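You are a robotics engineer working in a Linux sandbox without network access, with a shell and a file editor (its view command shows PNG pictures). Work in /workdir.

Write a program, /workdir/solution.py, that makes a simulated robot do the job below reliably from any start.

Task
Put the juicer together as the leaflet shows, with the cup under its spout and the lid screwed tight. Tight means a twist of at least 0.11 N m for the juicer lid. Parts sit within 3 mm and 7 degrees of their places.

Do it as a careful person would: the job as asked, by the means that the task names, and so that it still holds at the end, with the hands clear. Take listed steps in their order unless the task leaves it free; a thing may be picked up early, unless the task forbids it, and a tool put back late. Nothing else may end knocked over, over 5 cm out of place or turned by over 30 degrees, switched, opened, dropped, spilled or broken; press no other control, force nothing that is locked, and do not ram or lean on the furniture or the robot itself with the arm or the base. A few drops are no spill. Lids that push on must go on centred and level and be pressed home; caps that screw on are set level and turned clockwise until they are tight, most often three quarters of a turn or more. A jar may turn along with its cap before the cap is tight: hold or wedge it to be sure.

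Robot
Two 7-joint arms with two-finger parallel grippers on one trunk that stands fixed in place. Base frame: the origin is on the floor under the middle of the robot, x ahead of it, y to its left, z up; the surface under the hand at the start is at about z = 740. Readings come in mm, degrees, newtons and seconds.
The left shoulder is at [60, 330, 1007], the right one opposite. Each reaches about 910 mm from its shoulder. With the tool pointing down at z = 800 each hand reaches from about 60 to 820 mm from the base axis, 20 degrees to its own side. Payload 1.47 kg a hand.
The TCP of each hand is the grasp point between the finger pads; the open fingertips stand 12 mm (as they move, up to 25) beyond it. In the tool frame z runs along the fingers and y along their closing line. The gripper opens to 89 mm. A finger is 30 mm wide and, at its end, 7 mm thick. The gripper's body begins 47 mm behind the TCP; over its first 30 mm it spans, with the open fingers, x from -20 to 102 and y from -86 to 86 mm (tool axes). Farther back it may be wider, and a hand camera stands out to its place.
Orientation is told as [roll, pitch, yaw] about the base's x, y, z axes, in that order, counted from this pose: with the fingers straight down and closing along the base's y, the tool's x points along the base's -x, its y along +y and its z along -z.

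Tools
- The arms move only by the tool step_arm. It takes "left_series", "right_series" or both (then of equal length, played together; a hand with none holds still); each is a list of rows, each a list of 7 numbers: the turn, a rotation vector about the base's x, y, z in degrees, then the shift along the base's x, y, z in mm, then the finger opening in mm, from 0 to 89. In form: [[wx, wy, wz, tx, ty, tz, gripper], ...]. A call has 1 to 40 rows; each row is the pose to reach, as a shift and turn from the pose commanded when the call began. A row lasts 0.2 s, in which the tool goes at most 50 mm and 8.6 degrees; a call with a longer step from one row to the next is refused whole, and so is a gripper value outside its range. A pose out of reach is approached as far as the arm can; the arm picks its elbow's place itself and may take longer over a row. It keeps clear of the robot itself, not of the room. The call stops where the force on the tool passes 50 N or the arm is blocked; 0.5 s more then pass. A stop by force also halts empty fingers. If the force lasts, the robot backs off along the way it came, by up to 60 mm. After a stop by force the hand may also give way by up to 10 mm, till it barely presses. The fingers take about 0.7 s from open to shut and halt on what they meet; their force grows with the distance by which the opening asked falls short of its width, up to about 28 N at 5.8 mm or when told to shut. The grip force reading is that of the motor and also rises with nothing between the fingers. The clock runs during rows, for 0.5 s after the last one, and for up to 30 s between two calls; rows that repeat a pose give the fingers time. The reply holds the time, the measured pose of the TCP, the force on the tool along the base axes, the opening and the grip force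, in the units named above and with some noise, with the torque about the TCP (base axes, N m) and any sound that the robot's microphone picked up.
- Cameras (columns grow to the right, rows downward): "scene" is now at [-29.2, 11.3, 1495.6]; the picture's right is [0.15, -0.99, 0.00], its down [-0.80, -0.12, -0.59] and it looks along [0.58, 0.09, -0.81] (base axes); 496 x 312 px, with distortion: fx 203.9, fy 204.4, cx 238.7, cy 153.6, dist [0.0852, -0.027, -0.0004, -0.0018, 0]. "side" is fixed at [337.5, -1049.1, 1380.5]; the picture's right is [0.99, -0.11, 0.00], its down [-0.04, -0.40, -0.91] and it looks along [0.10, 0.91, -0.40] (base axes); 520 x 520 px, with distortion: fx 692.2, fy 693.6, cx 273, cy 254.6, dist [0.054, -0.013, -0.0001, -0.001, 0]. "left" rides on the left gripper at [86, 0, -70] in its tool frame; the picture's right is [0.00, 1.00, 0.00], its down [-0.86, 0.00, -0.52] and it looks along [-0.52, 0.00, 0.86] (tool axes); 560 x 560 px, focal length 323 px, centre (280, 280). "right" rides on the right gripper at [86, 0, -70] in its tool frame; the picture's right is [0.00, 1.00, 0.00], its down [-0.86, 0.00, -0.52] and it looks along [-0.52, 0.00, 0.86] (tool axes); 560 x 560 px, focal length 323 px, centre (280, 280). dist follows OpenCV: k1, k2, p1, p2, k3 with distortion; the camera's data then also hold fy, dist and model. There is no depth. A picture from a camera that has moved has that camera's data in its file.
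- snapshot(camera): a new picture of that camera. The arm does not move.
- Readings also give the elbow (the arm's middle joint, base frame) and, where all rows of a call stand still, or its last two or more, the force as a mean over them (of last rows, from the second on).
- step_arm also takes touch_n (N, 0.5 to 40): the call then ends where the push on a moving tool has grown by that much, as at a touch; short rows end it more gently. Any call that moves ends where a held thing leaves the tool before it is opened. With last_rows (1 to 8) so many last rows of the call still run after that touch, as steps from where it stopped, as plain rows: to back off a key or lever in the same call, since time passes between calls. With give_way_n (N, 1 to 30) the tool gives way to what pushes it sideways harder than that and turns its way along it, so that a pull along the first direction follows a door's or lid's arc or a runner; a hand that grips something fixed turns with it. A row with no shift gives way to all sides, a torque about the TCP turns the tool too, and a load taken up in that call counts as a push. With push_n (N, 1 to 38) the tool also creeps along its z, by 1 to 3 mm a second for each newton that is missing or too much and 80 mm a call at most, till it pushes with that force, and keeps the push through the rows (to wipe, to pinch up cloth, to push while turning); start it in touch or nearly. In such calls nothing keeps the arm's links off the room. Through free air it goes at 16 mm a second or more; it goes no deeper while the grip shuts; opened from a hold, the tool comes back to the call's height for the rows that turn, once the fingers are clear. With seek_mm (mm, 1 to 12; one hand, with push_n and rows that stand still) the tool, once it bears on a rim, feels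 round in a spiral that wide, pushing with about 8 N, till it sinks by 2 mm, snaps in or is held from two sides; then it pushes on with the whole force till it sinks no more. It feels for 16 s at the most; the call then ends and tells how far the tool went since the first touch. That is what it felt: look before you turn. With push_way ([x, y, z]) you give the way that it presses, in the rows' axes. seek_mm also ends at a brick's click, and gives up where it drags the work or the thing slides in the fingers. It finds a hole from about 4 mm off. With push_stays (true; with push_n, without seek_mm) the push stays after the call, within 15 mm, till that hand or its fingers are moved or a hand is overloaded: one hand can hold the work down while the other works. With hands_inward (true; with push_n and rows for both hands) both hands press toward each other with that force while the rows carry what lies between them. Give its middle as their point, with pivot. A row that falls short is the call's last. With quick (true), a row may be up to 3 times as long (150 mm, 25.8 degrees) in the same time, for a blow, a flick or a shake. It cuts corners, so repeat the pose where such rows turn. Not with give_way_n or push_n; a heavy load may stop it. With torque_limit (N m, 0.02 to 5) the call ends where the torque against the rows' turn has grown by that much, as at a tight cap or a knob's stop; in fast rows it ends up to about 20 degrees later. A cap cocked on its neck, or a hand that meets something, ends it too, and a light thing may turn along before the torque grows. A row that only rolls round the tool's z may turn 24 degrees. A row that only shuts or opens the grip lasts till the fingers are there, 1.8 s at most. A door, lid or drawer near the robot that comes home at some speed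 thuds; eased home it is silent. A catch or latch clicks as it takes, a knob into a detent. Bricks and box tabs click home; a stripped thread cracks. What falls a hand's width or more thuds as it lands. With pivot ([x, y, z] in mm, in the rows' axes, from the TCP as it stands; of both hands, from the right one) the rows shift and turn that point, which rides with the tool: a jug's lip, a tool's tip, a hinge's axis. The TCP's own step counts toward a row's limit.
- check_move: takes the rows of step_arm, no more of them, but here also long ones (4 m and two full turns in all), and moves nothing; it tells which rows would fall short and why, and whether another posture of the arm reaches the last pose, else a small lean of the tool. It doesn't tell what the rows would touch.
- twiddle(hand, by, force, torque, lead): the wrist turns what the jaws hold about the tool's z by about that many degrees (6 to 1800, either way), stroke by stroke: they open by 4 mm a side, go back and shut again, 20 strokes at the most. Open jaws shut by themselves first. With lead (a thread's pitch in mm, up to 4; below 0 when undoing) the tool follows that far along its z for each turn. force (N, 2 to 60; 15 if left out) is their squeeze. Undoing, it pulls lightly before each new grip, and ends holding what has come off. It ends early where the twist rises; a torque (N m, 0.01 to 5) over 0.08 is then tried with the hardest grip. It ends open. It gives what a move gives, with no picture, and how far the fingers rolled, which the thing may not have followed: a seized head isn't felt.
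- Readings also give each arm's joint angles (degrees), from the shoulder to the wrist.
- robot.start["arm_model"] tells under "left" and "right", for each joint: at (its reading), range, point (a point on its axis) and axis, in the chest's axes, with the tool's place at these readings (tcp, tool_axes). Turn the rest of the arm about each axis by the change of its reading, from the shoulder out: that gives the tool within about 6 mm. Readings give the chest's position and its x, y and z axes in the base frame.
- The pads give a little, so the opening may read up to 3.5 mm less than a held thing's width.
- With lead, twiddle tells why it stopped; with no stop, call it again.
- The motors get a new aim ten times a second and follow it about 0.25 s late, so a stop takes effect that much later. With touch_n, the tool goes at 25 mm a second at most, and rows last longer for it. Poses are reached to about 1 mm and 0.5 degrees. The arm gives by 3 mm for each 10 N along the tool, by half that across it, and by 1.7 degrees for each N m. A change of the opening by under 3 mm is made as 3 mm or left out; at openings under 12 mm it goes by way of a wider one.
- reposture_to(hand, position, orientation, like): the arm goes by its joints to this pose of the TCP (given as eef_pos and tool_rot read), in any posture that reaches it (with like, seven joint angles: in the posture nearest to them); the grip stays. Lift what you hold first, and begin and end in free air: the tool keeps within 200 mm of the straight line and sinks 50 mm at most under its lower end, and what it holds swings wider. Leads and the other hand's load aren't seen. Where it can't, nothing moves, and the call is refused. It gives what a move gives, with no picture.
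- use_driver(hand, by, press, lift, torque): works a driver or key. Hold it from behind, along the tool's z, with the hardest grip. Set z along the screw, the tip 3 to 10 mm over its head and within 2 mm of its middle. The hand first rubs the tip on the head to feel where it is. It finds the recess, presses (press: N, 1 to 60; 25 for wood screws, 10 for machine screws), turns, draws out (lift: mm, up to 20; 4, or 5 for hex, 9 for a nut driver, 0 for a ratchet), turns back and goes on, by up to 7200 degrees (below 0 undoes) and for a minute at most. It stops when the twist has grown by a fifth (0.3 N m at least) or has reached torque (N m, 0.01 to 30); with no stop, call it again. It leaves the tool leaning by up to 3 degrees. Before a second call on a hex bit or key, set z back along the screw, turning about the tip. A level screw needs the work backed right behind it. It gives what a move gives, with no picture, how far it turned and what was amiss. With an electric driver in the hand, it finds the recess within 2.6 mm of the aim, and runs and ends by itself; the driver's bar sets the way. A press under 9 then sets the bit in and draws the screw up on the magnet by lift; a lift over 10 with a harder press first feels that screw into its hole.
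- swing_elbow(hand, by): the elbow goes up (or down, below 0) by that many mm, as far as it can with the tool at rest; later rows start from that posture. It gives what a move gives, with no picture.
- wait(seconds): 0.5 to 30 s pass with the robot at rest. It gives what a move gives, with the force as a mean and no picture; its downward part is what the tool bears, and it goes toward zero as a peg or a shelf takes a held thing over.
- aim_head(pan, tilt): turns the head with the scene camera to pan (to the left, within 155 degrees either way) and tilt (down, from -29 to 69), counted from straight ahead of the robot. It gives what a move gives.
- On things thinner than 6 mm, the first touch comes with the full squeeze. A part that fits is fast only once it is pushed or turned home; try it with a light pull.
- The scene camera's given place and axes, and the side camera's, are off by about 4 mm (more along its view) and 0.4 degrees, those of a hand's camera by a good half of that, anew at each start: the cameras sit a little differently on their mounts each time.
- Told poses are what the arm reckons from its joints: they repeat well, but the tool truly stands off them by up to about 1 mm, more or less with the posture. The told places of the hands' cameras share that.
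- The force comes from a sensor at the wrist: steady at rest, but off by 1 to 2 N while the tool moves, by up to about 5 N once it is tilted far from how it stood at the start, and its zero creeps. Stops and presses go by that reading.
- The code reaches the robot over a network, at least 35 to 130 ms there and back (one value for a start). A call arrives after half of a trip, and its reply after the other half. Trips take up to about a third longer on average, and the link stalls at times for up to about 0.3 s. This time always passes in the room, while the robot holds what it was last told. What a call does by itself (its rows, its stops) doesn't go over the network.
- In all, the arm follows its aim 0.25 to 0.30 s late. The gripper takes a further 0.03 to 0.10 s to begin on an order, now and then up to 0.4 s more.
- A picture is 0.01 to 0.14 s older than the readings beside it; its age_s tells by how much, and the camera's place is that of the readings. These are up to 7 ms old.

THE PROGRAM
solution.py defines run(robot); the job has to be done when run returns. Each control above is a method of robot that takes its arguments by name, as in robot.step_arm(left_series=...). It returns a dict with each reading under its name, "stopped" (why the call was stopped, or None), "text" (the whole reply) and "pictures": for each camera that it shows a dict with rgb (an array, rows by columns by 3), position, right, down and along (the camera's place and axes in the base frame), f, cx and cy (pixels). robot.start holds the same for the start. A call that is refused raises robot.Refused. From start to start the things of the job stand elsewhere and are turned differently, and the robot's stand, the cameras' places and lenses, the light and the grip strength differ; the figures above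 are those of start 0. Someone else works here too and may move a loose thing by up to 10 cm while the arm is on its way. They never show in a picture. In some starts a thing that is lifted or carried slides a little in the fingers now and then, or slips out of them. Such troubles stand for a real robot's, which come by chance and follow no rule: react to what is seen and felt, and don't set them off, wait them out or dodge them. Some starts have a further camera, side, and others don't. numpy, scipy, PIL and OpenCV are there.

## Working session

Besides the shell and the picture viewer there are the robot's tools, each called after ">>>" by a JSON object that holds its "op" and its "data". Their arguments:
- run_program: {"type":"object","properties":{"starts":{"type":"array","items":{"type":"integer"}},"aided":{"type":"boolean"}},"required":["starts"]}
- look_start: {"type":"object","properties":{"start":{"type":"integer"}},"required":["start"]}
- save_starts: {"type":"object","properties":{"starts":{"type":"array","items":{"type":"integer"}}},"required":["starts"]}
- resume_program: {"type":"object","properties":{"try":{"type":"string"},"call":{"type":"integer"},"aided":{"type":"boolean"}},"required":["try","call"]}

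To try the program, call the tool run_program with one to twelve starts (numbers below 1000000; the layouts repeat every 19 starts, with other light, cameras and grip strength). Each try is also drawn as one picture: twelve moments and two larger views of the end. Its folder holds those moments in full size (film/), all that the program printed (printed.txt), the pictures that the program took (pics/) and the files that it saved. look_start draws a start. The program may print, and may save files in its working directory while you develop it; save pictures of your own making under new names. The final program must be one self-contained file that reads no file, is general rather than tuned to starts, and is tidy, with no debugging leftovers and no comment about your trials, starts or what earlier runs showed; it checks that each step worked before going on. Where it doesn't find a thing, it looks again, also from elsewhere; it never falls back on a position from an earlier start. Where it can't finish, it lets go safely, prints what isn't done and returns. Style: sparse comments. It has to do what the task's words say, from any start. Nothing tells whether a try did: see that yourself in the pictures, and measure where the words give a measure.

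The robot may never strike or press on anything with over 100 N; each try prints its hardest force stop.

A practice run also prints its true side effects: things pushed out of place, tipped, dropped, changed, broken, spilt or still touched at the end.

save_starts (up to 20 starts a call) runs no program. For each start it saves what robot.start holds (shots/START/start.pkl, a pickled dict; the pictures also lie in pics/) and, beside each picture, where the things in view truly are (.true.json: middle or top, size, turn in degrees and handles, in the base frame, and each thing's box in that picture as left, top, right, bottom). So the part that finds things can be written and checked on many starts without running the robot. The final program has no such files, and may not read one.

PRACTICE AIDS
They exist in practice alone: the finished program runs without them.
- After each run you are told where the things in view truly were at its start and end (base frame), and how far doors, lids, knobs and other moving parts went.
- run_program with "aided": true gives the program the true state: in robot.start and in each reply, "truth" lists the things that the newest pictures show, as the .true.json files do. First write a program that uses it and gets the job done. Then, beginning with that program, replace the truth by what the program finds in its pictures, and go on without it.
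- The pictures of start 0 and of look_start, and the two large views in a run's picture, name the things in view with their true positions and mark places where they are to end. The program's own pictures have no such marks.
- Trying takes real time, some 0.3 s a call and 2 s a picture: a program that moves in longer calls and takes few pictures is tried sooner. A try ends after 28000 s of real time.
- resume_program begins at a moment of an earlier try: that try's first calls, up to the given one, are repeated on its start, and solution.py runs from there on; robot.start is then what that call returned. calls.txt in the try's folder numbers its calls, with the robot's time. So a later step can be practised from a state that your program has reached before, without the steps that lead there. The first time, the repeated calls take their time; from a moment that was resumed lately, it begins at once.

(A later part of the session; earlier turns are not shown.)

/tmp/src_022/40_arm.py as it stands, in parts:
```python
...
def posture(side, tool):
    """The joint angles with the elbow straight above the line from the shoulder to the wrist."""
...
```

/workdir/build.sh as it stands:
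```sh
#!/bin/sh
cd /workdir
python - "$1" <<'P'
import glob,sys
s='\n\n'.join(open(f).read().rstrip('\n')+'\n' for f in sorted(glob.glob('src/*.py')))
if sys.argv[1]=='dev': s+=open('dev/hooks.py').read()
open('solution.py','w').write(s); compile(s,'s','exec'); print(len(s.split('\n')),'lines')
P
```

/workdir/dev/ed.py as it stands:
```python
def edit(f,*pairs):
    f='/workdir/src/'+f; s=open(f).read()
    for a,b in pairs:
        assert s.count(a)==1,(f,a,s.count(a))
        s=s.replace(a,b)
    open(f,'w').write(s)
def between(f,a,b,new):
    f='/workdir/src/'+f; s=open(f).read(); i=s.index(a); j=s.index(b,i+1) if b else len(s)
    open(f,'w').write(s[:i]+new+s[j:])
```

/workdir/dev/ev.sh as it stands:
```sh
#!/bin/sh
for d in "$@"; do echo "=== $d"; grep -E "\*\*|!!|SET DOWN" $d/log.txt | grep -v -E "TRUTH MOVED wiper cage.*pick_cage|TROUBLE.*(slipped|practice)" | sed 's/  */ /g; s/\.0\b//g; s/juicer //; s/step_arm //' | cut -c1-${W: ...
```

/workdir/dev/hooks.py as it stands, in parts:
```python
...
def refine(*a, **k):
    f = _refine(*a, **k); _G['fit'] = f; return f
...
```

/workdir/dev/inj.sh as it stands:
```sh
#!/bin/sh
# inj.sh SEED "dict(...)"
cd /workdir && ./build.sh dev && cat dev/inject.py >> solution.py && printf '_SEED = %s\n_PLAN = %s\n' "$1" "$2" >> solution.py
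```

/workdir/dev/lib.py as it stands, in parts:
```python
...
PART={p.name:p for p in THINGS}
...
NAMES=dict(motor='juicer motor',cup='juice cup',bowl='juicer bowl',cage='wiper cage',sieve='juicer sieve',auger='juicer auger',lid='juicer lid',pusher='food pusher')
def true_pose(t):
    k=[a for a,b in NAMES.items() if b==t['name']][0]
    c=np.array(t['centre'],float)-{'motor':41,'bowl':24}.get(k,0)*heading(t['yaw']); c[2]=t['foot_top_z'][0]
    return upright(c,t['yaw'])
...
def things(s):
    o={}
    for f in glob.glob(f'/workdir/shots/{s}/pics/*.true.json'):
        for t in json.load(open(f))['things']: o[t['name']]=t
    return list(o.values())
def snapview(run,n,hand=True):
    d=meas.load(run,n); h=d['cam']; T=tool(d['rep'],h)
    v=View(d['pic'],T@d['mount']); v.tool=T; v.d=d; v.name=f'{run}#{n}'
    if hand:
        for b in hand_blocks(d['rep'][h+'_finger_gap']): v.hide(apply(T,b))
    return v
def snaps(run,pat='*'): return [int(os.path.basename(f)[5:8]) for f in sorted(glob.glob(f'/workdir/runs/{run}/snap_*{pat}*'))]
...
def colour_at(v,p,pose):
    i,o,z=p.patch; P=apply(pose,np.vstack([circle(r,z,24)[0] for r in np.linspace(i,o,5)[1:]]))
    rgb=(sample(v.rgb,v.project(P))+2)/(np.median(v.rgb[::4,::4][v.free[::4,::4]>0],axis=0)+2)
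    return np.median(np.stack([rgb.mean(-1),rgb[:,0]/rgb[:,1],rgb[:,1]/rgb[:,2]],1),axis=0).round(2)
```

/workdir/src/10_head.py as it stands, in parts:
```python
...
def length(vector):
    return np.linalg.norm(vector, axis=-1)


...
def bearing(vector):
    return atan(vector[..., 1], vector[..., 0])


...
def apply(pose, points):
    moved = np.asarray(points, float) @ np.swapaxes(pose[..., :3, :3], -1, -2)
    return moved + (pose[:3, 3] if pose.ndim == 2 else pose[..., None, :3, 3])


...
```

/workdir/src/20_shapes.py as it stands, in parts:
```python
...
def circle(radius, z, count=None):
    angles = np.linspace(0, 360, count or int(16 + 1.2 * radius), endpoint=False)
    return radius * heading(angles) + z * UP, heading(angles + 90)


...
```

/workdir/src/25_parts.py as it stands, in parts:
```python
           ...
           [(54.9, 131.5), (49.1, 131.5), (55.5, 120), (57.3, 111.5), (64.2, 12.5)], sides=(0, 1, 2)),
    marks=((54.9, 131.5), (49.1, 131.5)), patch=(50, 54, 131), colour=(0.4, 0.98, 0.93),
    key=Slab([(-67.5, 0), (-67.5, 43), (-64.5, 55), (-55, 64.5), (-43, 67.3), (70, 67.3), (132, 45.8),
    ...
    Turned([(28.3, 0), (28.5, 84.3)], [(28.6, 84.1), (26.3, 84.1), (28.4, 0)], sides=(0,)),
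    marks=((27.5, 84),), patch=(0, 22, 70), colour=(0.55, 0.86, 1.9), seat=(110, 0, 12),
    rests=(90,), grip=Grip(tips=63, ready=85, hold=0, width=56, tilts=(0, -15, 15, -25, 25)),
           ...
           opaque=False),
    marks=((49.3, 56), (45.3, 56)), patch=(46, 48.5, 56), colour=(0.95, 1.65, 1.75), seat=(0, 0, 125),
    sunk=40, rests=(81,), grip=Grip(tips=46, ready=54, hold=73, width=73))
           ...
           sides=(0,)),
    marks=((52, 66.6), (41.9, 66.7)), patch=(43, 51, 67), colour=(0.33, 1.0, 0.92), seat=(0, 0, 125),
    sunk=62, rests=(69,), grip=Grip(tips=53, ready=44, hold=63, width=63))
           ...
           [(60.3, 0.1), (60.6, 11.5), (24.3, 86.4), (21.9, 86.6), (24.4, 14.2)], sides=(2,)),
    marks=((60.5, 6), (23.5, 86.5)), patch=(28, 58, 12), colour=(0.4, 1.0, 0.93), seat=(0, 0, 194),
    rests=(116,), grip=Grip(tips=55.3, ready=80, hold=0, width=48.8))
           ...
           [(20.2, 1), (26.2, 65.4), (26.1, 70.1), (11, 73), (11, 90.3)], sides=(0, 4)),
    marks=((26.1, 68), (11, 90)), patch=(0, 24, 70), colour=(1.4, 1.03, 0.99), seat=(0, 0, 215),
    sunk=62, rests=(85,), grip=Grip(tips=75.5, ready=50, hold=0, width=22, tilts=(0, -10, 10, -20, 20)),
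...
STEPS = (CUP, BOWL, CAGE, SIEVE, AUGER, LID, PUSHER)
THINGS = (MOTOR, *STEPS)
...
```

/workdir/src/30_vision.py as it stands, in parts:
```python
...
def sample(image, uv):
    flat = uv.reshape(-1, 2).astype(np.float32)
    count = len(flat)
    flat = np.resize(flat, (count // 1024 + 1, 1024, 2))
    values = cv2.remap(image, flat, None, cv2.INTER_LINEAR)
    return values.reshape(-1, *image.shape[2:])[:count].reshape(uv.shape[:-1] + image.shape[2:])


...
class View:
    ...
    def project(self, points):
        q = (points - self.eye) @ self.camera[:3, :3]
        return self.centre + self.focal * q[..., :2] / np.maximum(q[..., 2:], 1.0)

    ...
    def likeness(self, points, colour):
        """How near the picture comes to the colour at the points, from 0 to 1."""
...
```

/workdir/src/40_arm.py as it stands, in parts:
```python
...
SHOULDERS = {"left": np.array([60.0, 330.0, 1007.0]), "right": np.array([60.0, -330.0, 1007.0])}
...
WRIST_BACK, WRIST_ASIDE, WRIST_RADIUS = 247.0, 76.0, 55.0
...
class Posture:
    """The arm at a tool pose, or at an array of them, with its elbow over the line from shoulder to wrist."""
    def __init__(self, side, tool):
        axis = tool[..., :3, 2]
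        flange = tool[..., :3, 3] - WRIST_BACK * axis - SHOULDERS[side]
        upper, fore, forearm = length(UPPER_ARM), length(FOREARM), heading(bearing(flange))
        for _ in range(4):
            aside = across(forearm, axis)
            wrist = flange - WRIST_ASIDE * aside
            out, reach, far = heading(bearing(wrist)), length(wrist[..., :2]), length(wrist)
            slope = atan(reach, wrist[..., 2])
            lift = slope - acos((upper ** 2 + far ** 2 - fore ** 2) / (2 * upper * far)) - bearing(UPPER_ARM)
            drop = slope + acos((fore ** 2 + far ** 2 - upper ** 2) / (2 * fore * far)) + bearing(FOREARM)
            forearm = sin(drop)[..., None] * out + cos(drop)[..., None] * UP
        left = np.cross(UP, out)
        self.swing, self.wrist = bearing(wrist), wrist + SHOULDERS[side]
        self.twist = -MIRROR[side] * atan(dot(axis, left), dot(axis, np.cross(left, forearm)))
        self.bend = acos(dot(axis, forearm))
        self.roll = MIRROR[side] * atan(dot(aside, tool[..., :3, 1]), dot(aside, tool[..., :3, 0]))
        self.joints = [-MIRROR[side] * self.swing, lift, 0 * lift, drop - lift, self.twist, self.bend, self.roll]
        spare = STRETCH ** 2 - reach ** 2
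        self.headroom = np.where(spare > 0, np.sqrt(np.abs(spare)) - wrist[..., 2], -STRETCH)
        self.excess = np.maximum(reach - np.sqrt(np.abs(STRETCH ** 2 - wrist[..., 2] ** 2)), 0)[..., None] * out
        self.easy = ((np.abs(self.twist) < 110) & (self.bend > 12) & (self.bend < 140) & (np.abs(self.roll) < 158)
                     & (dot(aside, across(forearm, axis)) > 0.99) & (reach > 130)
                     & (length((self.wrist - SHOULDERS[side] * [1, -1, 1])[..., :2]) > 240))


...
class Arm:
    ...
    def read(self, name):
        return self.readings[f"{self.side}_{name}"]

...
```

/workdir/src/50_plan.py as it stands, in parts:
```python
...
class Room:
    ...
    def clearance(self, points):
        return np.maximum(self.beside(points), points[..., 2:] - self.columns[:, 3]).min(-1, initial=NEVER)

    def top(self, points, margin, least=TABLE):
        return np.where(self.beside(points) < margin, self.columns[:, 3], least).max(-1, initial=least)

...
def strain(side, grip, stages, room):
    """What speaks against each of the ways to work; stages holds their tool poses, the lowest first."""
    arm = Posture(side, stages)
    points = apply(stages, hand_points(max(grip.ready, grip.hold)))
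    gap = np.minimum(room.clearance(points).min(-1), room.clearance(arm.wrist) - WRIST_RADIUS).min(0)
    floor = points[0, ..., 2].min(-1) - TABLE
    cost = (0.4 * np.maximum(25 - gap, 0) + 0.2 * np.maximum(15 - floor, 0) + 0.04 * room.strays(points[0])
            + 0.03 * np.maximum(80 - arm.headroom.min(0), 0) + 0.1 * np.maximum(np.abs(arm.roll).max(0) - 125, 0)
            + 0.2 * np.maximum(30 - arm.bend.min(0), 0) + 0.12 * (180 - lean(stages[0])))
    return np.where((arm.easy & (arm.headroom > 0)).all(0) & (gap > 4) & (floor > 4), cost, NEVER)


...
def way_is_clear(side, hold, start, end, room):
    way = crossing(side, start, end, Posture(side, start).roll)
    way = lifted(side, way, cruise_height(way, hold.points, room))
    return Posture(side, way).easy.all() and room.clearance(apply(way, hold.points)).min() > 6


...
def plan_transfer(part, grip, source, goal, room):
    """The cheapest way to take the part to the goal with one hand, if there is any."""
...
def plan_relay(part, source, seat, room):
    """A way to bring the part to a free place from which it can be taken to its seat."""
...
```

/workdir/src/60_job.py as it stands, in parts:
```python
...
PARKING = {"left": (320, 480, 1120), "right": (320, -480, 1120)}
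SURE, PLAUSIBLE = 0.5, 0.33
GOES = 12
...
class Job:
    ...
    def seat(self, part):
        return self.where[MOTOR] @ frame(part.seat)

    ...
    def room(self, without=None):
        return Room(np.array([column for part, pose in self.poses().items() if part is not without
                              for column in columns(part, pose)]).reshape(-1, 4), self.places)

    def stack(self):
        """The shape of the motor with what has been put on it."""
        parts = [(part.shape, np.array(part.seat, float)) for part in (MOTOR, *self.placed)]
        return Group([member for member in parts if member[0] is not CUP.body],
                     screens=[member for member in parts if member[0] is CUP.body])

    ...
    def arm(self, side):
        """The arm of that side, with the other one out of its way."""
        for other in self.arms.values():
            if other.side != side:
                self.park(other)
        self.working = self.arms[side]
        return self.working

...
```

```bash
cd /workdir && cat > /tmp/t3.py <<'E'
exec(open('/workdir/dev/lib.py').read())
import collections
D=collections.defaultdict(list)
for r in sorted(glob.glob('/workdir/runs/024_*'))+sorted(glob.glob('/workdir/runs/022_*')):
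    r=os.path.basename(r); s=int(r.split('start')[1]); tr={k:true_pose(t) for k,b in NAMES.items() for t in things(s) if t['name']==b}
    for n in snaps(r,'survey')[:5]:
        v=snapview(r,n)
        for p in THINGS:
            f=v.refine(p.shape,tr[p.name],[2,2,1,0,0,1])
            if f.support>.5 and sample(v.free,v.project(apply(f.pose,p.body.cloud))).min()>.99:
                i,o,z=p.patch; P=apply(f.pose,np.vstack([circle(r_,z,24)[0] for r_ in np.linspace(i,o,5)[1:]]))
                D[p.name].append([f.support,v.likeness(P,p.colour).mean()**.5,*colour_at(v,p,f.pose)])
for k,a in D.items():
    a=np.array(a); print(k,len(a),PART[k].colour,*[np.percentile(a[:,i],[10,50,90]).round(2) for i in range(5)])
E
python /tmp/t3.py
```

```text
motor 39 (0.4, 0.98, 0.93) [0.72 0.77 0.86] [0.57 0.88 0.96] [0.38 0.49 0.78] [0.97 0.99 1.03] [0.91 0.94 0.97]
bowl 29 (0.82, 0.96, 0.98) [0.55 0.61 0.68] [0.93 0.97 0.99] [0.76 0.82 0.96] [0.95 0.97 1.  ] [0.95 0.97 0.98]
cage 38 (0.95, 1.65, 1.75) [0.6  0.71 0.84] [0.7  0.83 0.91] [0.94 1.1  1.24] [1.47 1.58 1.66] [1.34 1.47 1.7 ]
auger 36 (0.47, 1.38, 1.4) [0.66 0.8  0.87] [0.81 0.87 0.92] [0.41 0.45 0.63] [1.31 1.36 1.42] [1.24 1.37 1.45]
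cup 43 (0.55, 0.86, 1.9) [0.58 0.73 0.8 ] [0.57 0.76 0.87] [0.26 0.38 0.59] [0.8  0.86 0.89] [1.57 1.94 2.26]
sieve 45 (0.33, 1.0, 0.92) [0.76 0.87 0.99] [0.18 0.79 0.94] [0.35 0.49 1.1 ] [0.96 1.   1.05] [0.91 0.94 0.97]
pusher 48 (1.4, 1.03, 0.99) [0.67 0.76 0.8 ] [0.83 0.9  0.96] [1.38 1.54 1.84] [0.99 1.01 1.07] [0.96 0.98 1.  ]
lid 44 (0.4, 1.0, 0.93) [0.6  0.74 0.81] [0.46 0.78 0.88] [0.44 0.56 1.15] [0.97 1.   1.04] [0.9  0.93 0.97]
```

```bash
cd /workdir && cat > /tmp/e.py <<'E'
exec(open('/workdir/dev/ed.py').read())
edit('25_parts.py',('colour=(0.4, 0.98, 0.93)','colour=(0.47, 0.99, 0.94)'),('colour=(0.55, 0.86, 1.9)','colour=(0.5, 0.86, 1.9)'),('colour=(0.95, 1.65, 1.75)','colour=(1.05, 1.6, 1.55)'),
('colour=(0.33, 1.0, 0.92)','colour=(0.42, 1.0, 0.94)'),('colour=(0.4, 1.0, 0.93)','colour=(0.5, 1.0, 0.93)'),('colour=(1.4, 1.03, 0.99)','colour=(1.5, 1.02, 0.98)'))
edit('60_job.py',('SURE, PLAUSIBLE = 0.5, 0.33','SURE, PLAUSIBLE = 0.48, 0.33'))
E
python /tmp/e.py; sed 's/  */ /g' runs/024_start8/log.txt | awk -F'[[ ]' '($2>=370 && $2<=386)' | cut -c1-330; sed -n '379,384p' runs/024_start8/calls.txt | cut -c1-200
```

```text
[370 690s] hold #67 sup 0.89/111 in hand [70.9 -0.4 76.6] gap 21.6 err [-1. -0.5 0.4] lean 84.4/85 j [ 65. 46. -4. 81. -41. 41. 88.]
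[370 690s] SET DOWN [ 400. -140.]
[374 696s] hold #68 sup 0.83/111 in hand [70.7 -0.4 76.5] gap 21.6 err [ 0.2 -0.6 1.1] lean 0.6/0 j [ 26. 50. 20. 56. 28. 103. 61.]
[377 704s] step_arm l [ 412. -136.3 845.1] F [-1.2, 0.3, -0.7] j [27. 55. 19. 65. 26. 90. 52.] ["stopped in row 6 (left hand): the force on the tool changed by as much as was asked; the commanded pose now lies on the row's line, as far along as the tool got"]
[380 708s] PICK pusher left yaw 57 tilt 0 beta 0 room 314 j [ 54. 29. 0. 99. -0. 52. -68.]
[382 711s] step_arm l [ 434.8 -129.1 830.9] F [-0.8, -0.1, -1.3] j [ 31. 68. 17. 42. 17. 103. 48.] ['the left forearm leant on something, up to 16 N', 'stops so far: 1', 'stopped in row 6 (left hand): the arm was blocked (forearm on something outside); the commanded pose is now the measured one']
[382 711s] !! TROUBLE in pick the left arm was stopped #68 sup 0.83/111
[382 711s] RECOVER pusher None [ 434.8 -129.1 830.9]
[383 713s] ** TRUTH MOVED juicer lid [463.0, 38.0, 977.0] -> [468.0, 37.0, 979.0] tilt 2 during step_arm recover_pusher l [ 456. -132. 848.]
[383 713s] step_arm l [ 456. -132.4 848. ] F [-1.2, -0.1, -0.7] j [ 33. 76. 20. 23. 14. 111. 50.] ['the left forearm leant on something, up to 59 N', 'hardest press of base, trunk or arm so far: 58 N', 'stops so far: 2', 'stopped in row 4 (left hand): the arm was blocked (forearm on something outside); the commanded pose is now 
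[384 717s] ** TRUTH MOVED juicer lid [468.0, 37.0, 979.0] -> [465.0, 38.0, 977.0] tilt 0 during step_arm search_pusher l [ 442. -93. 1129.]
[384 717s] step_arm l [ 441.9 -92.8 1129.2] F [-0.1, 0.6, -0.3] j [ 46. 23. 3. 60. -1. 97. 109.] ['the left forearm leant on something, up to 9 N', 'hardest press of base, trunk or arm so far: 58 N', 'stops so far: 2']
[385 718s] wait l [ 441.4 -93.2 1129.2] F [-0.2, 0.3, -0.5] j [ 46. 23. 3. 60. -1. 97. 109.] ['hardest press of base, trunk or arm so far: 58 N', 'stops so far: 2']
[386 718s] sorted #69 []
[386 718s] sorted #69 [('pusher', 0.76, array([ 399., -141., 785.]), 0)]
379 707.0 s step_arm
380 708.0 s step_arm
381 709.4 s step_arm
382 711.1 s step_arm
383 712.9 s step_arm
384 716.8 s step_arm
```

```bash
cd /workdir && cat > /tmp/e.py <<'E'
exec(open('/workdir/dev/ed.py').read())
edit('40_arm.py',('''        self.swing, self.wrist = bearing(wrist), wrist + SHOULDERS[side]
''','''        self.swing = bearing(wrist)
        self.limb = SHOULDERS[side] + np.stack([wrist - back * forearm for back in range(0, 400, 80)], -2)
'''),('''(length((self.wrist - SHOULDERS[side] * [1, -1, 1])[..., :2]) > 240))''','''(length((wrist + SHOULDERS[side] * [0, 2, 0])[..., :2]) > 240))'''))
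edit('50_plan.py',('''    gap = np.minimum(room.clearance(points).min(-1), room.clearance(arm.wrist) - WRIST_RADIUS).min(0)
''','''    gap = room.gap(points, arm).min(0)
'''),('''    def top(self, points''','''    def gap(self, points, posture):
        """The least clearance of the hand's points and the forearm, whose place is less certain."""
        return np.minimum(self.clearance(points).min(-1), self.clearance(posture.limb).min(-1) - 1.4 * WRIST_RADIUS)

    def top(self, points'''),('''    return Posture(side, way).easy.all() and room.clearance(apply(way, hold.points)).min() > 6
''','''    arm = Posture(side, way)
    return arm.easy.all() and room.gap(apply(way, hold.points), arm).min() > 4
'''))
E
python /tmp/e.py; cat /tmp/t2.py; timeout 550 python /tmp/t2.py 0 | tail -20
```

```text
exec(open('/workdir/dev/lib.py').read())
import time
rng=np.random.default_rng(int(sys.argv[1]))
for p,L in [(CUP,90),(PUSHER,85),(AUGER,118),(AUGER,80),(SIEVE,69),(LID,116),(BOWL,83),(CAGE,81)][int(sys.argv[1])::2]:
  out=[];t=time.time()
  for s in range(12):
    th={k:true_pose(t) for k,b in NAMES.items() for t in things(s) if t['name']==b}
    j=Job.__new__(Job); j.where={PART[k]:q for k,q in th.items()}; j.placed=list(STEPS[:STEPS.index(p)]); j.places=[q[:2,3] for q in th.values()]
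    room=j.room(p)
    while 1:
        c=j.where[p][:3,3]+rng.uniform(0,1)*(j.seat(p)-j.where[p])[:3,3]+rng.normal(0,50,3)
        src=p.resting(tipped(p.body.middle,c,[L],10)[rng.integers(36)])@upright(ORIGIN,rng.uniform(0,360))
        if room.beside(apply(src,p.body.cloud)).min()>3 and c[0]>230: break
    pl=plan_relay(p,src,j.seat(p),room)
    out.append(f"{pl.side[0]}{pl.cost:.0f}:{180-lean(src@pl.hold.tool):.0f}/{180-lean(pl.hold.at(pl.goal)):.0f}" if pl else f'NONE({room.beside(apply(src,p.body.cloud)).min():.0f})')
  print(p.name,L,*out,f'{(time.time()-t)/12:.1f}s',flush=True)
cup 90 r24:15/75 r12:31/45 l18:20/55 r35:16/65 NONE(10) l18:40/50 l16:30/45 r23:10/65 r21:41/50 r21:23/55 NONE(18) l16:30/60 10.2s
auger 118 r15:28/70 r16:39/60 l20:40/60 l20:58/40 l18:29/70 l18:29/70 l15:38/60 r17:41/60 l14:38/60 r15:29/70 l17:39/60 l18:38/60 7.4s
sieve 69 NONE(20) r8:29/40 l18:60/40 NONE(19) r11:59/10 r12:52/20 l17:42/40 r9:29/40 r13:40/30 r10:29/40 r14:39/40 l10:56/20 2.8s
bowl 83 NONE(10) NONE(6) NONE(50) l17:65/30 NONE(16) l13:43/40 l22:46/40 l13:65/20 l23:47/40 l11:44/40 NONE(31) l23:51/40 1.9s
```

```bash
cd /workdir && cat > dev/plans.py <<'E'
exec(open('/workdir/dev/lib.py').read())
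for s in range(int(sys.argv[1]),19,2):
    th={k:true_pose(t) for k,b in NAMES.items() for t in things(s) if t['name']==b}
    j=Job.__new__(Job); j.where={PART[k]:q for k,q in th.items()}; j.placed=[]; j.places=[q[:2,3] for q in th.values()]; out=[]
    for p in STEPS:
        room=j.room(p); pl=plan_transfer(p,p.grip,j.where[p],j.seat(p),room); r=''
        if not pl: pl=plan_relay(p,j.where[p],j.seat(p),room); r='*'
        out.append(f'{p.name[:2]} {r}{pl.side[0]}{pl.cost:.0f}' if pl else p.name+' NONE'); j.placed.append(p)
    print(s,*out,sep='  ')
E
(OMP_NUM_THREADS=1 python dev/plans.py 0 & OMP_NUM_THREADS=1 python dev/plans.py 1; wait) | sort -n; dev/inj.sh 2 "dict(cup=['stack','carry',None],bowl=['stack','carry'],auger=['stack','carry'],lid=['stack','carry'],pusher=['stack','carry'])"
```

```text
0  cu l14  bo l4  ca l0  si *r3  au l0  li l0  pu l0
1  cu *r6  bo l1  ca l1  si *r0  au l0  li l0  pu l4
2  cu r7  bo l3  ca l0  si l0  au l2  li l0  pu r2
3  cu r11  bo l1  ca r0  si r3  au l2  li l0  pu r4
4  cu r13  bo r4  ca l0  si r3  au l3  li r0  pu r3
5  cu *r3  bo l4  ca l0  si r2  au l2  li l0  pu r6
6  cu r10  bo l1  ca l0  si r0  au l2  li l0  pu r3
7  cu r7  bo l0  ca l3  si l0  au l0  li r0  pu l0
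8  cu r4  bo l4  ca l3  si r3  au l0  li r1  pu r3
9  cu r11  bo l5  ca l0  si r3  au l2  li r0  pu r2
10  cu r7  bo l6  ca l1  si l2  au l3  li l0  pu l2
11  cu r7  bo l2  ca r4  si r7  au *l2  li r2  pu r7
12  cu l7  bo l3  ca l5  si *r3  au l2  li l2  pu l2
13  cu r7  bo l1  ca l0  si r1  au l2  li l0  pu r2
14  cu r7  bo l5  ca l0  si r2  au l2  li r0  pu r0
15  cu r8  bo r1  ca l0  si r4  au l0  li l0  pu r0
16  cu r5  bo l5  ca l2  si r4  au l4  li r0  pu r2
17  cu l7  bo l5  ca l2  si l2  au l2  li l0  pu *r3
18  cu r6  bo r3  ca l0  si l0  au l2  li l0  pu r1
1557 lines
```

>>> {"op": "run_program", "data": {"starts": [0,2,4,6,7,9,11,12], "aided": true}}

```text
start 0: the program ran to its end; ended at 740 s after 298 calls; force stops 0; side effects: none; picture: runs/025_start0/film.png
truly, at the start (base frame, mm): juicer motor middle [583.0, 166.0, 816.0], turned 15.0 degrees; juice cup middle [530.0, -259.0, 782.0], turned -52.0 degrees; juicer bowl middle [576.0, 374.0, 782.0], turned -98.0 degrees; wiper cage middle [389.0, 101.0, 768.0], turned -178.0 degrees; juicer sieve middle [640.0, -125.0, 774.0], turned -145.0 degrees; juicer auger middle [363.0, 249.0, 778.0], turned 169.0 degrees; food pusher middle [384.0, -33.0, 786.0], turned -19.0 degrees; juicer lid middle [373.0, -218.0, 783.0], turned -33.0 degrees
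truly, at the end (base frame, mm): juicer motor middle [583.0, 166.0, 816.0], turned 15.0 degrees; juice cup middle [650.0, 183.0, 794.0], turned 92.0 degrees; juicer bowl middle [586.0, 38.0, 796.0], turned 16.0 degrees; wiper cage middle [389.0, 101.0, 768.0], turned -178.0 degrees; juicer sieve middle [640.0, -125.0, 774.0], turned -145.0 degrees; juicer auger middle [363.0, 249.0, 778.0], turned 169.0 degrees; food pusher middle [384.0, -33.0, 786.0], turned -19.0 degrees; juicer lid middle [373.0, -218.0, 783.0], turned -33.0 degrees; carrying handle middle [395.0, 685.0, 830.0], turned -90.0 degrees; lolly stick middle [445.0, 685.0, 809.0], turned -90.0 degrees; lolly stick middle [505.0, 685.0, 809.0], turned -90.0 degrees; lolly stick middle [565.0, 685.0, 809.0], turned -90.0 degrees
Setback: the cup was dropped for practice.
The cup sits 4.9 mm and 2 degrees off.
Setback: the bowl was dropped for practice.
The bowl is not to be seen.
Stopped: the bowl could not be put in.
Not in place: bowl, cage, sieve, auger, lid, pusher.
real 829 cpu 247

start 2: the program ran to its end; ended at 525 s after 281 calls; force stops 0; side effects: none; picture: runs/025_start2/film.png
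truly, at the start (base frame, mm): juicer motor middle [390.0, 82.0, 816.0], turned -48.0 degrees; juice cup middle [630.0, -156.0, 782.0], turned -140.0 degrees; juicer bowl middle [482.0, 289.0, 782.0], turned -7.0 degrees; wiper cage middle [309.0, 322.0, 768.0], turned 63.0 degrees; juicer sieve middle [453.0, -123.0, 774.0], turned -88.0 degrees; juicer auger middle [340.0, 440.0, 778.0], turned -86.0 degrees; food pusher middle [387.0, -249.0, 786.0], turned -158.0 degrees; juicer lid middle [308.0, -130.0, 783.0], turned 172.0 degrees
truly, at the end (base frame, mm): juicer motor middle [390.0, 82.0, 816.0], turned -48.0 degrees; juice cup middle [436.0, 31.0, 794.0], turned 82.0 degrees; juicer bowl middle [379.0, 94.0, 902.0], turned -48.0 degrees; wiper cage middle [363.0, 112.0, 893.0], turned 44.0 degrees; juicer sieve middle [363.0, 112.0, 899.0], turned -74.0 degrees; juicer auger middle [371.0, 113.0, 925.0], turned -114.0 degrees; food pusher middle [387.0, -249.0, 786.0], turned -158.0 degrees; juicer lid middle [308.0, -130.0, 783.0], turned 172.0 degrees; carrying handle middle [295.0, 685.0, 830.0], turned -90.0 degrees; lolly stick middle [345.0, 685.0, 809.0], turned -90.0 degrees; lolly stick middle [405.0, 685.0, 809.0], turned -90.0 degrees; lolly stick middle [465.0, 685.0, 809.0], turned -90.0 degrees; lolly stick middle [525.0, 685.0, 809.0], turned -90.0 degrees; stick holder middle [420.0, 685.0, 780.0], turned -90.0 degrees; napkin middle [417.0, -691.0, 757.0], its own corners [[443.0, -604.0, 741.0], [443.0, -728.0, 756.0], [451.0, -843.0, 741.0], [324.0, -628.0, 741.0]], 35% lying open
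Setback: the cup is not where it was.
Setback: the bowl was dropped for practice.
Setback: the auger was dropped for practice.
Stopped: the auger could not be put in.
Not in place: auger, lid, pusher.
real 508 cpu 111

start 4: the program ran to its end; ended at 863 s after 420 calls; force stops 0; side effects: none; picture: runs/025_start4/film.png
truly, at the start (base frame, mm): juicer motor middle [608.0, -19.0, 816.0], turned 5.0 degrees; juice cup middle [587.0, -389.0, 782.0], turned -86.0 degrees; juicer bowl middle [561.0, 191.0, 782.0], turned -125.0 degrees; wiper cage middle [416.0, -22.0, 768.0], turned -104.0 degrees; juicer sieve middle [676.0, -204.0, 774.0], turned 89.0 degrees; juicer auger middle [401.0, 357.0, 778.0], turned -59.0 degrees; food pusher middle [410.0, -339.0, 786.0], turned 101.0 degrees; juicer lid middle [462.0, -218.0, 783.0], turned -74.0 degrees
truly, at the end (base frame, mm): juicer motor middle [608.0, -19.0, 816.0], turned 5.0 degrees; juice cup middle [676.0, -12.0, 794.0], turned -111.0 degrees; juicer bowl middle [592.0, -21.0, 902.0], turned 3.0 degrees; wiper cage middle [569.0, -23.0, 893.0], turned -100.0 degrees; juicer sieve middle [568.0, -22.0, 899.0], turned 110.0 degrees; juicer auger middle [568.0, -23.0, 907.0], turned -78.0 degrees; food pusher middle [569.0, -22.0, 1001.0], turned 66.0 degrees; juicer lid middle [568.0, -23.0, 977.0], turned 26.0 degrees; carrying handle middle [395.0, 585.0, 830.0], turned -90.0 degrees; lolly stick middle [445.0, 585.0, 809.0], turned -90.0 degrees; lolly stick middle [505.0, 585.0, 809.0], turned -90.0 degrees; lolly stick middle [565.0, 585.0, 809.0], turned -90.0 degrees; stick holder middle [520.0, 585.0, 780.0], turned -90.0 degrees; lolly stick middle [625.0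, 585.0, 809.0], turned -90.0 degrees
Setback: the bowl was dropped for practice.
Setback: the auger was dropped for practice.
Setback: the lid was dropped for practice.
Setback: the pusher was dropped for practice.
The juicer is assembled and its lid is tight.
real 828 cpu 178

start 6: the program ran to its end; ended at 1036 s after 464 calls; force stops 0; side effects: jc lid was dropped, not set down; jc auger was dropped, not set down; picture: runs/025_start6/film.png
truly, at the start (base frame, mm): juicer motor middle [504.0, 57.0, 816.0], turned 27.0 degrees; juice cup middle [763.0, -318.0, 782.0], turned 131.0 degrees; juicer bowl middle [566.0, 349.0, 782.0], turned -92.0 degrees; wiper cage middle [408.0, 265.0, 768.0], turned -2.0 degrees; juicer sieve middle [629.0, -171.0, 774.0], turned -72.0 degrees; juicer auger middle [374.0, 389.0, 778.0], turned 46.0 degrees; food pusher middle [495.0, -318.0, 786.0], turned 97.0 degrees; juicer lid middle [422.0, -154.0, 783.0], turned 173.0 degrees
truly, at the end (base frame, mm): juicer motor middle [510.0, 144.0, 816.0], turned 14.0 degrees; juice cup middle [577.0, 161.0, 794.0], turned -59.0 degrees; juicer bowl middle [494.0, 140.0, 902.0], turned 14.0 degrees; wiper cage middle [470.0, 134.0, 893.0], turned -33.0 degrees; juicer sieve middle [471.0, 134.0, 899.0], turned -39.0 degrees; juicer auger middle [470.0, 134.0, 907.0], turned 85.0 degrees; food pusher middle [471.0, 133.0, 1001.0], turned 175.0 degrees; juicer lid middle [471.0, 134.0, 977.0], turned 57.0 degrees; carrying handle middle [395.0, 635.0, 830.0], turned -90.0 degrees; lolly stick middle [445.0, 635.0, 809.0], turned -90.0 degrees; lolly stick middle [505.0, 635.0, 809.0], turned -90.0 degrees; lolly stick middle [565.0, 635.0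, 809.0], turned -90.0 degrees; stick holder middle [520.0, 635.0, 780.0], turned -90.0 degrees
Setback: the cup was dropped for practice.
Setback: the bowl was dropped for practice.
Setback: the cage is not where it was.
Setback: the auger was dropped for practice.
Setback: the lid was dropped for practice.
Setback: the pusher was dropped for practice.
The juicer is assembled and its lid is tight.
real 1099 cpu 290

start 7: the program ran to its end; ended at 1173 s after 430 calls; force stops 0; side effects: jc auger is still touched; jc auger was dropped, not set down; jc bowl was dropped, not set down; picture: runs/025_start7/film.png
truly, at the start (base frame, mm): juicer motor middle [459.0, 24.0, 816.0], turned 177.0 degrees; juice cup middle [674.0, -296.0, 782.0], turned 179.0 degrees; juicer bowl middle [441.0, 237.0, 782.0], turned -108.0 degrees; wiper cage middle [415.0, 478.0, 768.0], turned -152.0 degrees; juicer sieve middle [509.0, -184.0, 774.0], turned -136.0 degrees; juicer auger middle [233.0, 90.0, 778.0], turned -80.0 degrees; food pusher middle [360.0, -130.0, 786.0], turned -141.0 degrees; juicer lid middle [312.0, -255.0, 783.0], turned -174.0 degrees
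truly, at the end (base frame, mm): juicer motor middle [459.0, 24.0, 816.0], turned 177.0 degrees; juice cup middle [391.0, 28.0, 794.0], turned -134.0 degrees; juicer bowl middle [475.0, 23.0, 902.0], turned 176.0 degrees; wiper cage middle [500.0, 22.0, 893.0], turned 155.0 degrees; juicer sieve middle [500.0, 21.0, 899.0], turned -120.0 degrees; juicer auger middle [176.0, 128.0, 757.0], turned 125.0 degrees; food pusher middle [360.0, -130.0, 786.0], turned -141.0 degrees; juicer lid middle [312.0, -255.0, 783.0], turned -174.0 degrees; carrying handle middle [295.0, 635.0, 830.0], turned -90.0 degrees; lolly stick middle [345.0, 635.0, 809.0], turned -90.0 degrees; lolly stick middle [405.0, 635.0, 809.0], turned -90.0 degrees; lolly stick middle [465.0, 635.0, 809.0], turned -90.0 degrees; lolly stick middle [525.0, 635.0, 809.0], turned -90.0 degrees; stick holder middle [420.0, 635.0, 780.0], turned -90.0 degrees
Setback: the cup is not where it was.
Setback: the bowl slipped out of the fingers.
Setback: the bowl was dropped for practice.
Setback: the auger was dropped for practice.
Setback: the auger is not where it was.
Setback: the right arm can't reach.
Setback: the right arm can't reach.
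Stopped: the auger could not be put in.
Not in place: auger, lid, pusher.
real 1289 cpu 427

start 9: the program ran to its end; ended at 1218 s after 445 calls; force stops 0; side effects: none; picture: runs/025_start9/film.png
truly, at the start (base frame, mm): juicer motor middle [477.0, -91.0, 816.0], turned -4.0 degrees; juice cup middle [533.0, -436.0, 782.0], turned 11.0 degrees; juicer bowl middle [524.0, 221.0, 782.0], turned 46.0 degrees; wiper cage middle [289.0, 12.0, 768.0], turned -95.0 degrees; juicer sieve middle [562.0, -312.0, 774.0], turned 107.0 degrees; juicer auger middle [302.0, 328.0, 778.0], turned -5.0 degrees; food pusher middle [304.0, -418.0, 786.0], turned 129.0 degrees; juicer lid middle [340.0, -290.0, 783.0], turned 85.0 degrees
truly, at the end (base frame, mm): juicer motor middle [477.0, -91.0, 816.0], turned -4.0 degrees; juice cup middle [546.0, -95.0, 794.0], turned -30.0 degrees; juicer bowl middle [570.0, 35.0, 784.0], turned 96.0 degrees; wiper cage middle [289.0, 12.0, 768.0], turned -95.0 degrees; juicer sieve middle [562.0, -312.0, 774.0], turned 107.0 degrees; juicer auger middle [302.0, 328.0, 778.0], turned -5.0 degrees; food pusher middle [304.0, -418.0, 786.0], turned 129.0 degrees; juicer lid middle [340.0, -290.0, 783.0], turned 85.0 degrees; carrying handle middle [295.0, 535.0, 830.0], turned -90.0 degrees; lolly stick middle [345.0, 535.0, 809.0], turned -90.0 degrees; lolly stick middle [405.0, 535.0, 809.0], turned -90.0 degrees; lolly stick middle [465.0, 535.0, 809.0], turned -90.0 degrees; lolly stick middle [525.0, 535.0, 809.0], turned -90.0 degrees; stick holder middle [420.0, 535.0, 780.0], turned -90.0 degrees
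Setback: the cup was dropped for practice.
Setback: the bowl was dropped for practice.
Setback: the bowl slipped out of the fingers.
Setback: no hand can bring the bowl.
Setback: no hand can bring the bowl.
Setback: no hand can bring the bowl.
Setback: no hand can bring the bowl.
Setback: no hand can bring the bowl.
Setback: no hand can bring the bowl.
Setback: no hand can bring the bowl.
Setback: no hand can bring the bowl.
Setback: no hand can bring the bowl.
Setback: no hand can bring the bowl.
Stopped: the bowl could not be put in.
Not in place: bowl, cage, sieve, auger, lid, pusher.
real 1350 cpu 538

start 11: the program ran to its end; ended at 384 s after 173 calls; force stops 0; side effects: jc cage on the floor; picture: runs/025_start11/film.png
truly, at the start (base frame, mm): juicer motor middle [597.0, -76.0, 816.0], turned -129.0 degrees; juice cup middle [647.0, -416.0, 782.0], turned -9.0 degrees; juicer bowl middle [515.0, 160.0, 782.0], turned -169.0 degrees; wiper cage middle [401.0, 2.0, 768.0], turned 85.0 degrees; juicer sieve middle [654.0, -294.0, 774.0], turned -116.0 degrees; juicer auger middle [440.0, 335.0, 778.0], turned -45.0 degrees; food pusher middle [534.0, -395.0, 786.0], turned -105.0 degrees; juicer lid middle [382.0, -160.0, 783.0], turned -4.0 degrees
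truly, at the end (base frame, mm): juicer motor middle [597.0, -76.0, 816.0], turned -129.0 degrees; juice cup middle [554.0, -129.0, 794.0], turned 119.0 degrees; juicer bowl middle [608.0, -64.0, 902.0], turned -127.0 degrees; wiper cage middle [-17.0, -528.0, 47.0], turned -172.0 degrees; juicer sieve middle [654.0, -294.0, 774.0], turned -116.0 degrees; juicer auger middle [440.0, 335.0, 778.0], turned -45.0 degrees; food pusher middle [534.0, -395.0, 786.0], turned -105.0 degrees; juicer lid middle [382.0, -160.0, 783.0], turned -4.0 degrees; carrying handle middle [395.0, 535.0, 830.0], turned -90.0 degrees; lolly stick middle [445.0, 535.0, 809.0], turned -90.0 degrees; lolly stick middle [505.0, 535.0, 809.0], turned -90.0 degrees; lolly stick middle [565.0, 535.0, 809.0], turned -90.0 degrees; stick holder middle [520.0, 535.0, 780.0], turned -90.0 degrees; lolly stick middle [625.0, 535.0, 809.0], turned -90.0 degrees
Setback: the bowl was dropped for practice.
Setback: the cage is not where it was.
The cage is not to be seen.
Stopped: the cage could not be put in.
Not in place: cage, sieve, auger, lid, pusher.
real 409 cpu 95

start 12: the program ran to its end; ended at 1186 s after 451 calls; force stops 0; side effects: none; picture: runs/025_start12/film.png
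truly, at the start (base frame, mm): juicer motor middle [613.0, 71.0, 816.0], turned -90.0 degrees; juice cup middle [476.0, -7.0, 782.0], turned -1.0 degrees; juicer bowl middle [570.0, 315.0, 782.0], turned -136.0 degrees; wiper cage middle [373.0, 378.0, 768.0], turned -55.0 degrees; juicer sieve middle [603.0, -131.0, 774.0], turned 58.0 degrees; juicer auger middle [344.0, 95.0, 778.0], turned 178.0 degrees; food pusher middle [436.0, 170.0, 786.0], turned -10.0 degrees; juicer lid middle [422.0, -157.0, 783.0], turned -88.0 degrees
truly, at the end (base frame, mm): juicer motor middle [613.0, 71.0, 816.0], turned -90.0 degrees; juice cup middle [613.0, 3.0, 794.0], turned 9.0 degrees; juicer bowl middle [612.0, 89.0, 902.0], turned -88.0 degrees; wiper cage middle [611.0, 113.0, 893.0], turned -84.0 degrees; juicer sieve middle [612.0, 113.0, 899.0], turned 70.0 degrees; juicer auger middle [616.0, 116.0, 924.0], turned 152.0 degrees; food pusher middle [434.0, 168.0, 786.0], turned -11.0 degrees; juicer lid middle [422.0, -157.0, 783.0], turned -88.0 degrees; carrying handle middle [345.0, 685.0, 830.0], turned -90.0 degrees; lolly stick middle [395.0, 685.0, 809.0], turned -90.0 degrees; lolly stick middle [455.0, 685.0, 809.0], turned -90.0 degrees; lolly stick middle [515.0, 685.0, 809.0], turned -90.0 degrees; stick holder middle [470.0, 685.0, 780.0], turned -90.0 degrees; lolly stick middle [575.0, 685.0, 809.0], turned -90.0 degrees; napkin middle [467.0, -691.0, 757.0], its own corners [[493.0, -604.0, 741.0], [493.0, -728.0, 756.0], [501.0, -843.0, 741.0], [374.0, -628.0, 741.0]], 35% lying open
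Setback: the cup was dropped for practice.
Setback: the bowl was dropped for practice.
Setback: the auger was dropped for practice.
Setback: the fingers met something over the auger.
Stopped: the auger could not be put in.
Not in place: auger, lid, pusher.
real 1284 cpu 485
```

```bash
cd /workdir && W=150 dev/ev.sh runs/025_start0 runs/025_start2 runs/025_start9 runs/025_start11 runs/025_start12 | awk '!/no hand can/ || !s[$0]++' | awk 'BEGIN{n=0} /^===/{n=0} {n++; if(n<=17) print}'
```

```text
=== runs/025_start0
[62 145s] ** INJECTED drop of cup at [628.9 169.1 984.6]
[63 146s] ** TRUTH MOVED juice cup [627, 168, 940] -> [610, 264, 775] tilt 100 during insert_cup l [629. 169. 985.]
[79 187s] ** FOUND #16 cup [609. 265. 776.] err [-0.9 0.7 0.9] lean 100.8/100
[92 223s] SET DOWN [500. -60.]
[100 242s] ** TRUTH MOVED juice cup [499, -61, 769] -> [497, -58, 769] tilt 90 during down_cup l [495. -63. 780.]
[118 285s] SET DOWN [560. -60.]
[127 303s] ** TRUTH MOVED juice cup [560, -59, 787] -> [551, -53, 782] tilt 0 during down_cup r [553. -53. 792.]
[164 378s] !! NOT SEATED #30 sup 0.92/161 [ 4.8 -0.8 2.9] err [1.8 0.1 2.4] lean 1.6/0 TRUE [ 0.4 -0.9] [752, 837]
[212 440s] ** INJECTED drop of bowl at [ 574.7 97.1 1013.3]
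[213 442s] ** TRUTH MOVED bowl [550, 126, 964] -> [586, 38, 796] tilt 41 during insert_bowl l [ 575. 97. 1013.]
[297 730s] ** FOUND #60 bowl False 
=== runs/025_start2
[26 75s] ** TRUTH MOVED juice cup [630, -156, 782] -> [647, -194, 782] tilt 0 during pick_cup r [ 614. -148. 886.]
[27 76s] ** TRUTH MOVED juice cup [647, -194, 782] -> [658, -217, 782] tilt 0 during wait pick_cup r [ 615. -148. 886.]
[28 76s] !! TROUBLE in locate the cup is not where it was #5 sup 0.18/163
[43 110s] ** FOUND #8 cup [ 656. -217. 782.] err [-1.9 -0.2 0.5] lean 0/0
[89 182s] ** INJECTED drop of bowl at [ 407.3 187.5 1012.1]
[90 183s] ** TRUTH MOVED bowl [448, 235, 963] -> [455, 243, 782] tilt 0 during pick_bowl l [ 368. 123. 1013.]
[105 223s] ** FOUND #20 bowl [432. 245. 782.] err [ 0.8 -0.9 0. ] lean 0/0 dyaw 0.2
[196 359s] ** INJECTED drop of auger at [ 333.2 101. 1060.6]
[197 360s] ** TRUTH MOVED auger [333, 101, 1011] -> [371, 113, 925] tilt 64 during insert_auger l [ 333. 101. 1061.]
[211 400s] ** FOUND #42 auger [364. 111. 925.] err [-6.9 -2. -0.5] lean 15.5/64
=== runs/025_start9
[36 75s] ** INJECTED drop of cup at [555.8 -97.1 985.1]
[37 76s] ** TRUTH MOVED juice cup [556, -97, 943] -> [546, -95, 794] tilt 0 during insert_cup r [556. -97. 985.]
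[52 113s] ** FOUND #10 cup [546. -98. 795.] err [-0. -2.7 0.9] lean 0.6/0
[100 192s] ** INJECTED drop of bowl at [ 448.6 62.6 1012.3]
[101 194s] ** TRUTH MOVED bowl [509, 50, 963] -> [456, 72, 782] tilt 0 during pick_bowl l [ 442. -11. 1012.]
[115 232s] ** FOUND #22 bowl [433. 66. 782.] err [-0.2 -0. 0. ] lean 0/0 dyaw -2
[130 264s] ** CALL the bowl slipped out of the fingers at [ 409.5 114.9 1013.6]
[131 266s] ** TRUTH MOVED bowl [455, 74, 821] -> [570, 35, 784] tilt 83 during recover_bowl l [ 409. 115. 1049.]
[159 336s] ** FOUND #33 bowl [569. 25. 794.] err [-3.1 14.1 10.1] lean 80.3/83 dyaw 4.2
[159 336s] !! TROUBLE in attempt no hand can bring the bowl #33 sup 0.00/0
[177 384s] ** FOUND #37 bowl [569. 27. 793.] err [-3.5 15.6 9.3] lean 81.7/83 dyaw 4.5
[177 384s] !! TROUBLE in attempt no hand can bring the bowl #37 sup 0.00/0
[222 508s] ** FOUND #48 bowl [570. 25. 793.] err [-2.1 14.3 8.9] lean 82.3/83 dyaw 3.5
[222 508s] !! TROUBLE in attempt no hand can bring the bowl #48 sup 0.11/253
[270 648s] ** FOUND #60 bowl [568. 37. 793.] err [-4.1 25.6 8.9] lean 83.4/83 dyaw 3.5
[270 648s] !! TROUBLE in attempt no hand can bring the bowl #60 sup 0.43/359
=== runs/025_start11
[70 136s] ** INJECTED drop of bowl at [ 566.6 -35.3 1012.5]
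[71 138s] ** TRUTH MOVED bowl [604, -46, 964] -> [509, 14, 782] tilt 1 during insert_bowl l [ 566. -36. 1012.]
[71 138s] ** TRUTH MOVED wiper cage [401, 2, 768] -> [213, -77, 518] tilt 144 during insert_bowl l [ 566. -36. 1012.]
[72 139s] ** TRUTH MOVED bowl [509, 14, 782] -> [509, 19, 782] tilt 0 during insert_bowl l [ 566. -35. 1012.]
[72 139s] ** TRUTH MOVED wiper cage [213, -77, 518] -> [797, -590, 56] tilt 97 during insert_bowl l [ 566. -35. 1012.]
[73 141s] ** TRUTH MOVED wiper cage [797, -590, 56] -> [143, -1036, 47] tilt 83 during recover_bowl l [ 567. -35. 1046.]
[74 142s] ** TRUTH MOVED wiper cage [143, -1036, 47] -> [249, -475, 47] tilt 83 during recover_bowl l [ 566. -35. 1082.]
[75 143s] ** TRUTH MOVED wiper cage [249, -475, 47] -> [236, -479, 47] tilt 83 during search_bowl l [ 566. -35. 1095.]
[76 146s] ** TRUTH MOVED wiper cage [236, -479, 47] -> [11, -531, 47] tilt 83 during search_bowl l [ 513. -17. 1130.]
[77 148s] ** TRUTH MOVED wiper cage [11, -531, 47] -> [-14, -528, 47] tilt 83 during wait search_bowl l [ 513. -17. 1130.]
[91 193s] ** FOUND #16 bowl [517. 43. 782.] err [0.1 1.1 0. ] lean 0/0 dyaw -0.3
[122 256s] !! TROUBLE in locate the cage is not where it was #22 sup 0.15/341
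[172 378s] ** FOUND #34 cage False 
=== runs/025_start12
[36 82s] ** INJECTED drop of cup at [595. 2.2 985.2]
[37 83s] ** TRUTH MOVED juice cup [594, 1, 943] -> [594, 1, 800] tilt 0 during pick_cup l [664. 8. 985.]
[51 122s] ** FOUND #11 cup [596. 2. 797.] err [ 1.6 1. -2.2] lean 0.6/0
[100 198s] ** INJECTED drop of bowl at [ 546.5 132.9 1011.6]
[101 200s] ** TRUTH MOVED bowl [597, 126, 963] -> [510, 200, 782] tilt 0 during insert_bowl l [ 547. 132. 1012.]
[133 316s] ** FOUND #28 bowl [505. 222. 782.] err [ 1.8 -0.8 0. ] lean 0/0 dyaw -0.4
[201 427s] SET DOWN [440. 0.]
[257 515s] ** INJECTED drop of auger at [ 597.3 100.6 1061.9]
[258 517s] ** TRUTH MOVED auger [597, 99, 1012] -> [617, 115, 924] tilt 64 during insert_auger l [ 597. 100. 1062.]
[295 648s] ** FOUND #58 auger [615. 114. 932.] err [-1.8 -0.6 7.6] lean 56.5/64
[323 722s] !! TROUBLE in pick the fingers met something over the auger #64 sup 0.50/82
[407 1088s] ** FOUND #84 auger [589. 97. 961.] err [-26.9 -18.6 36.8] lean 46.6/64
```

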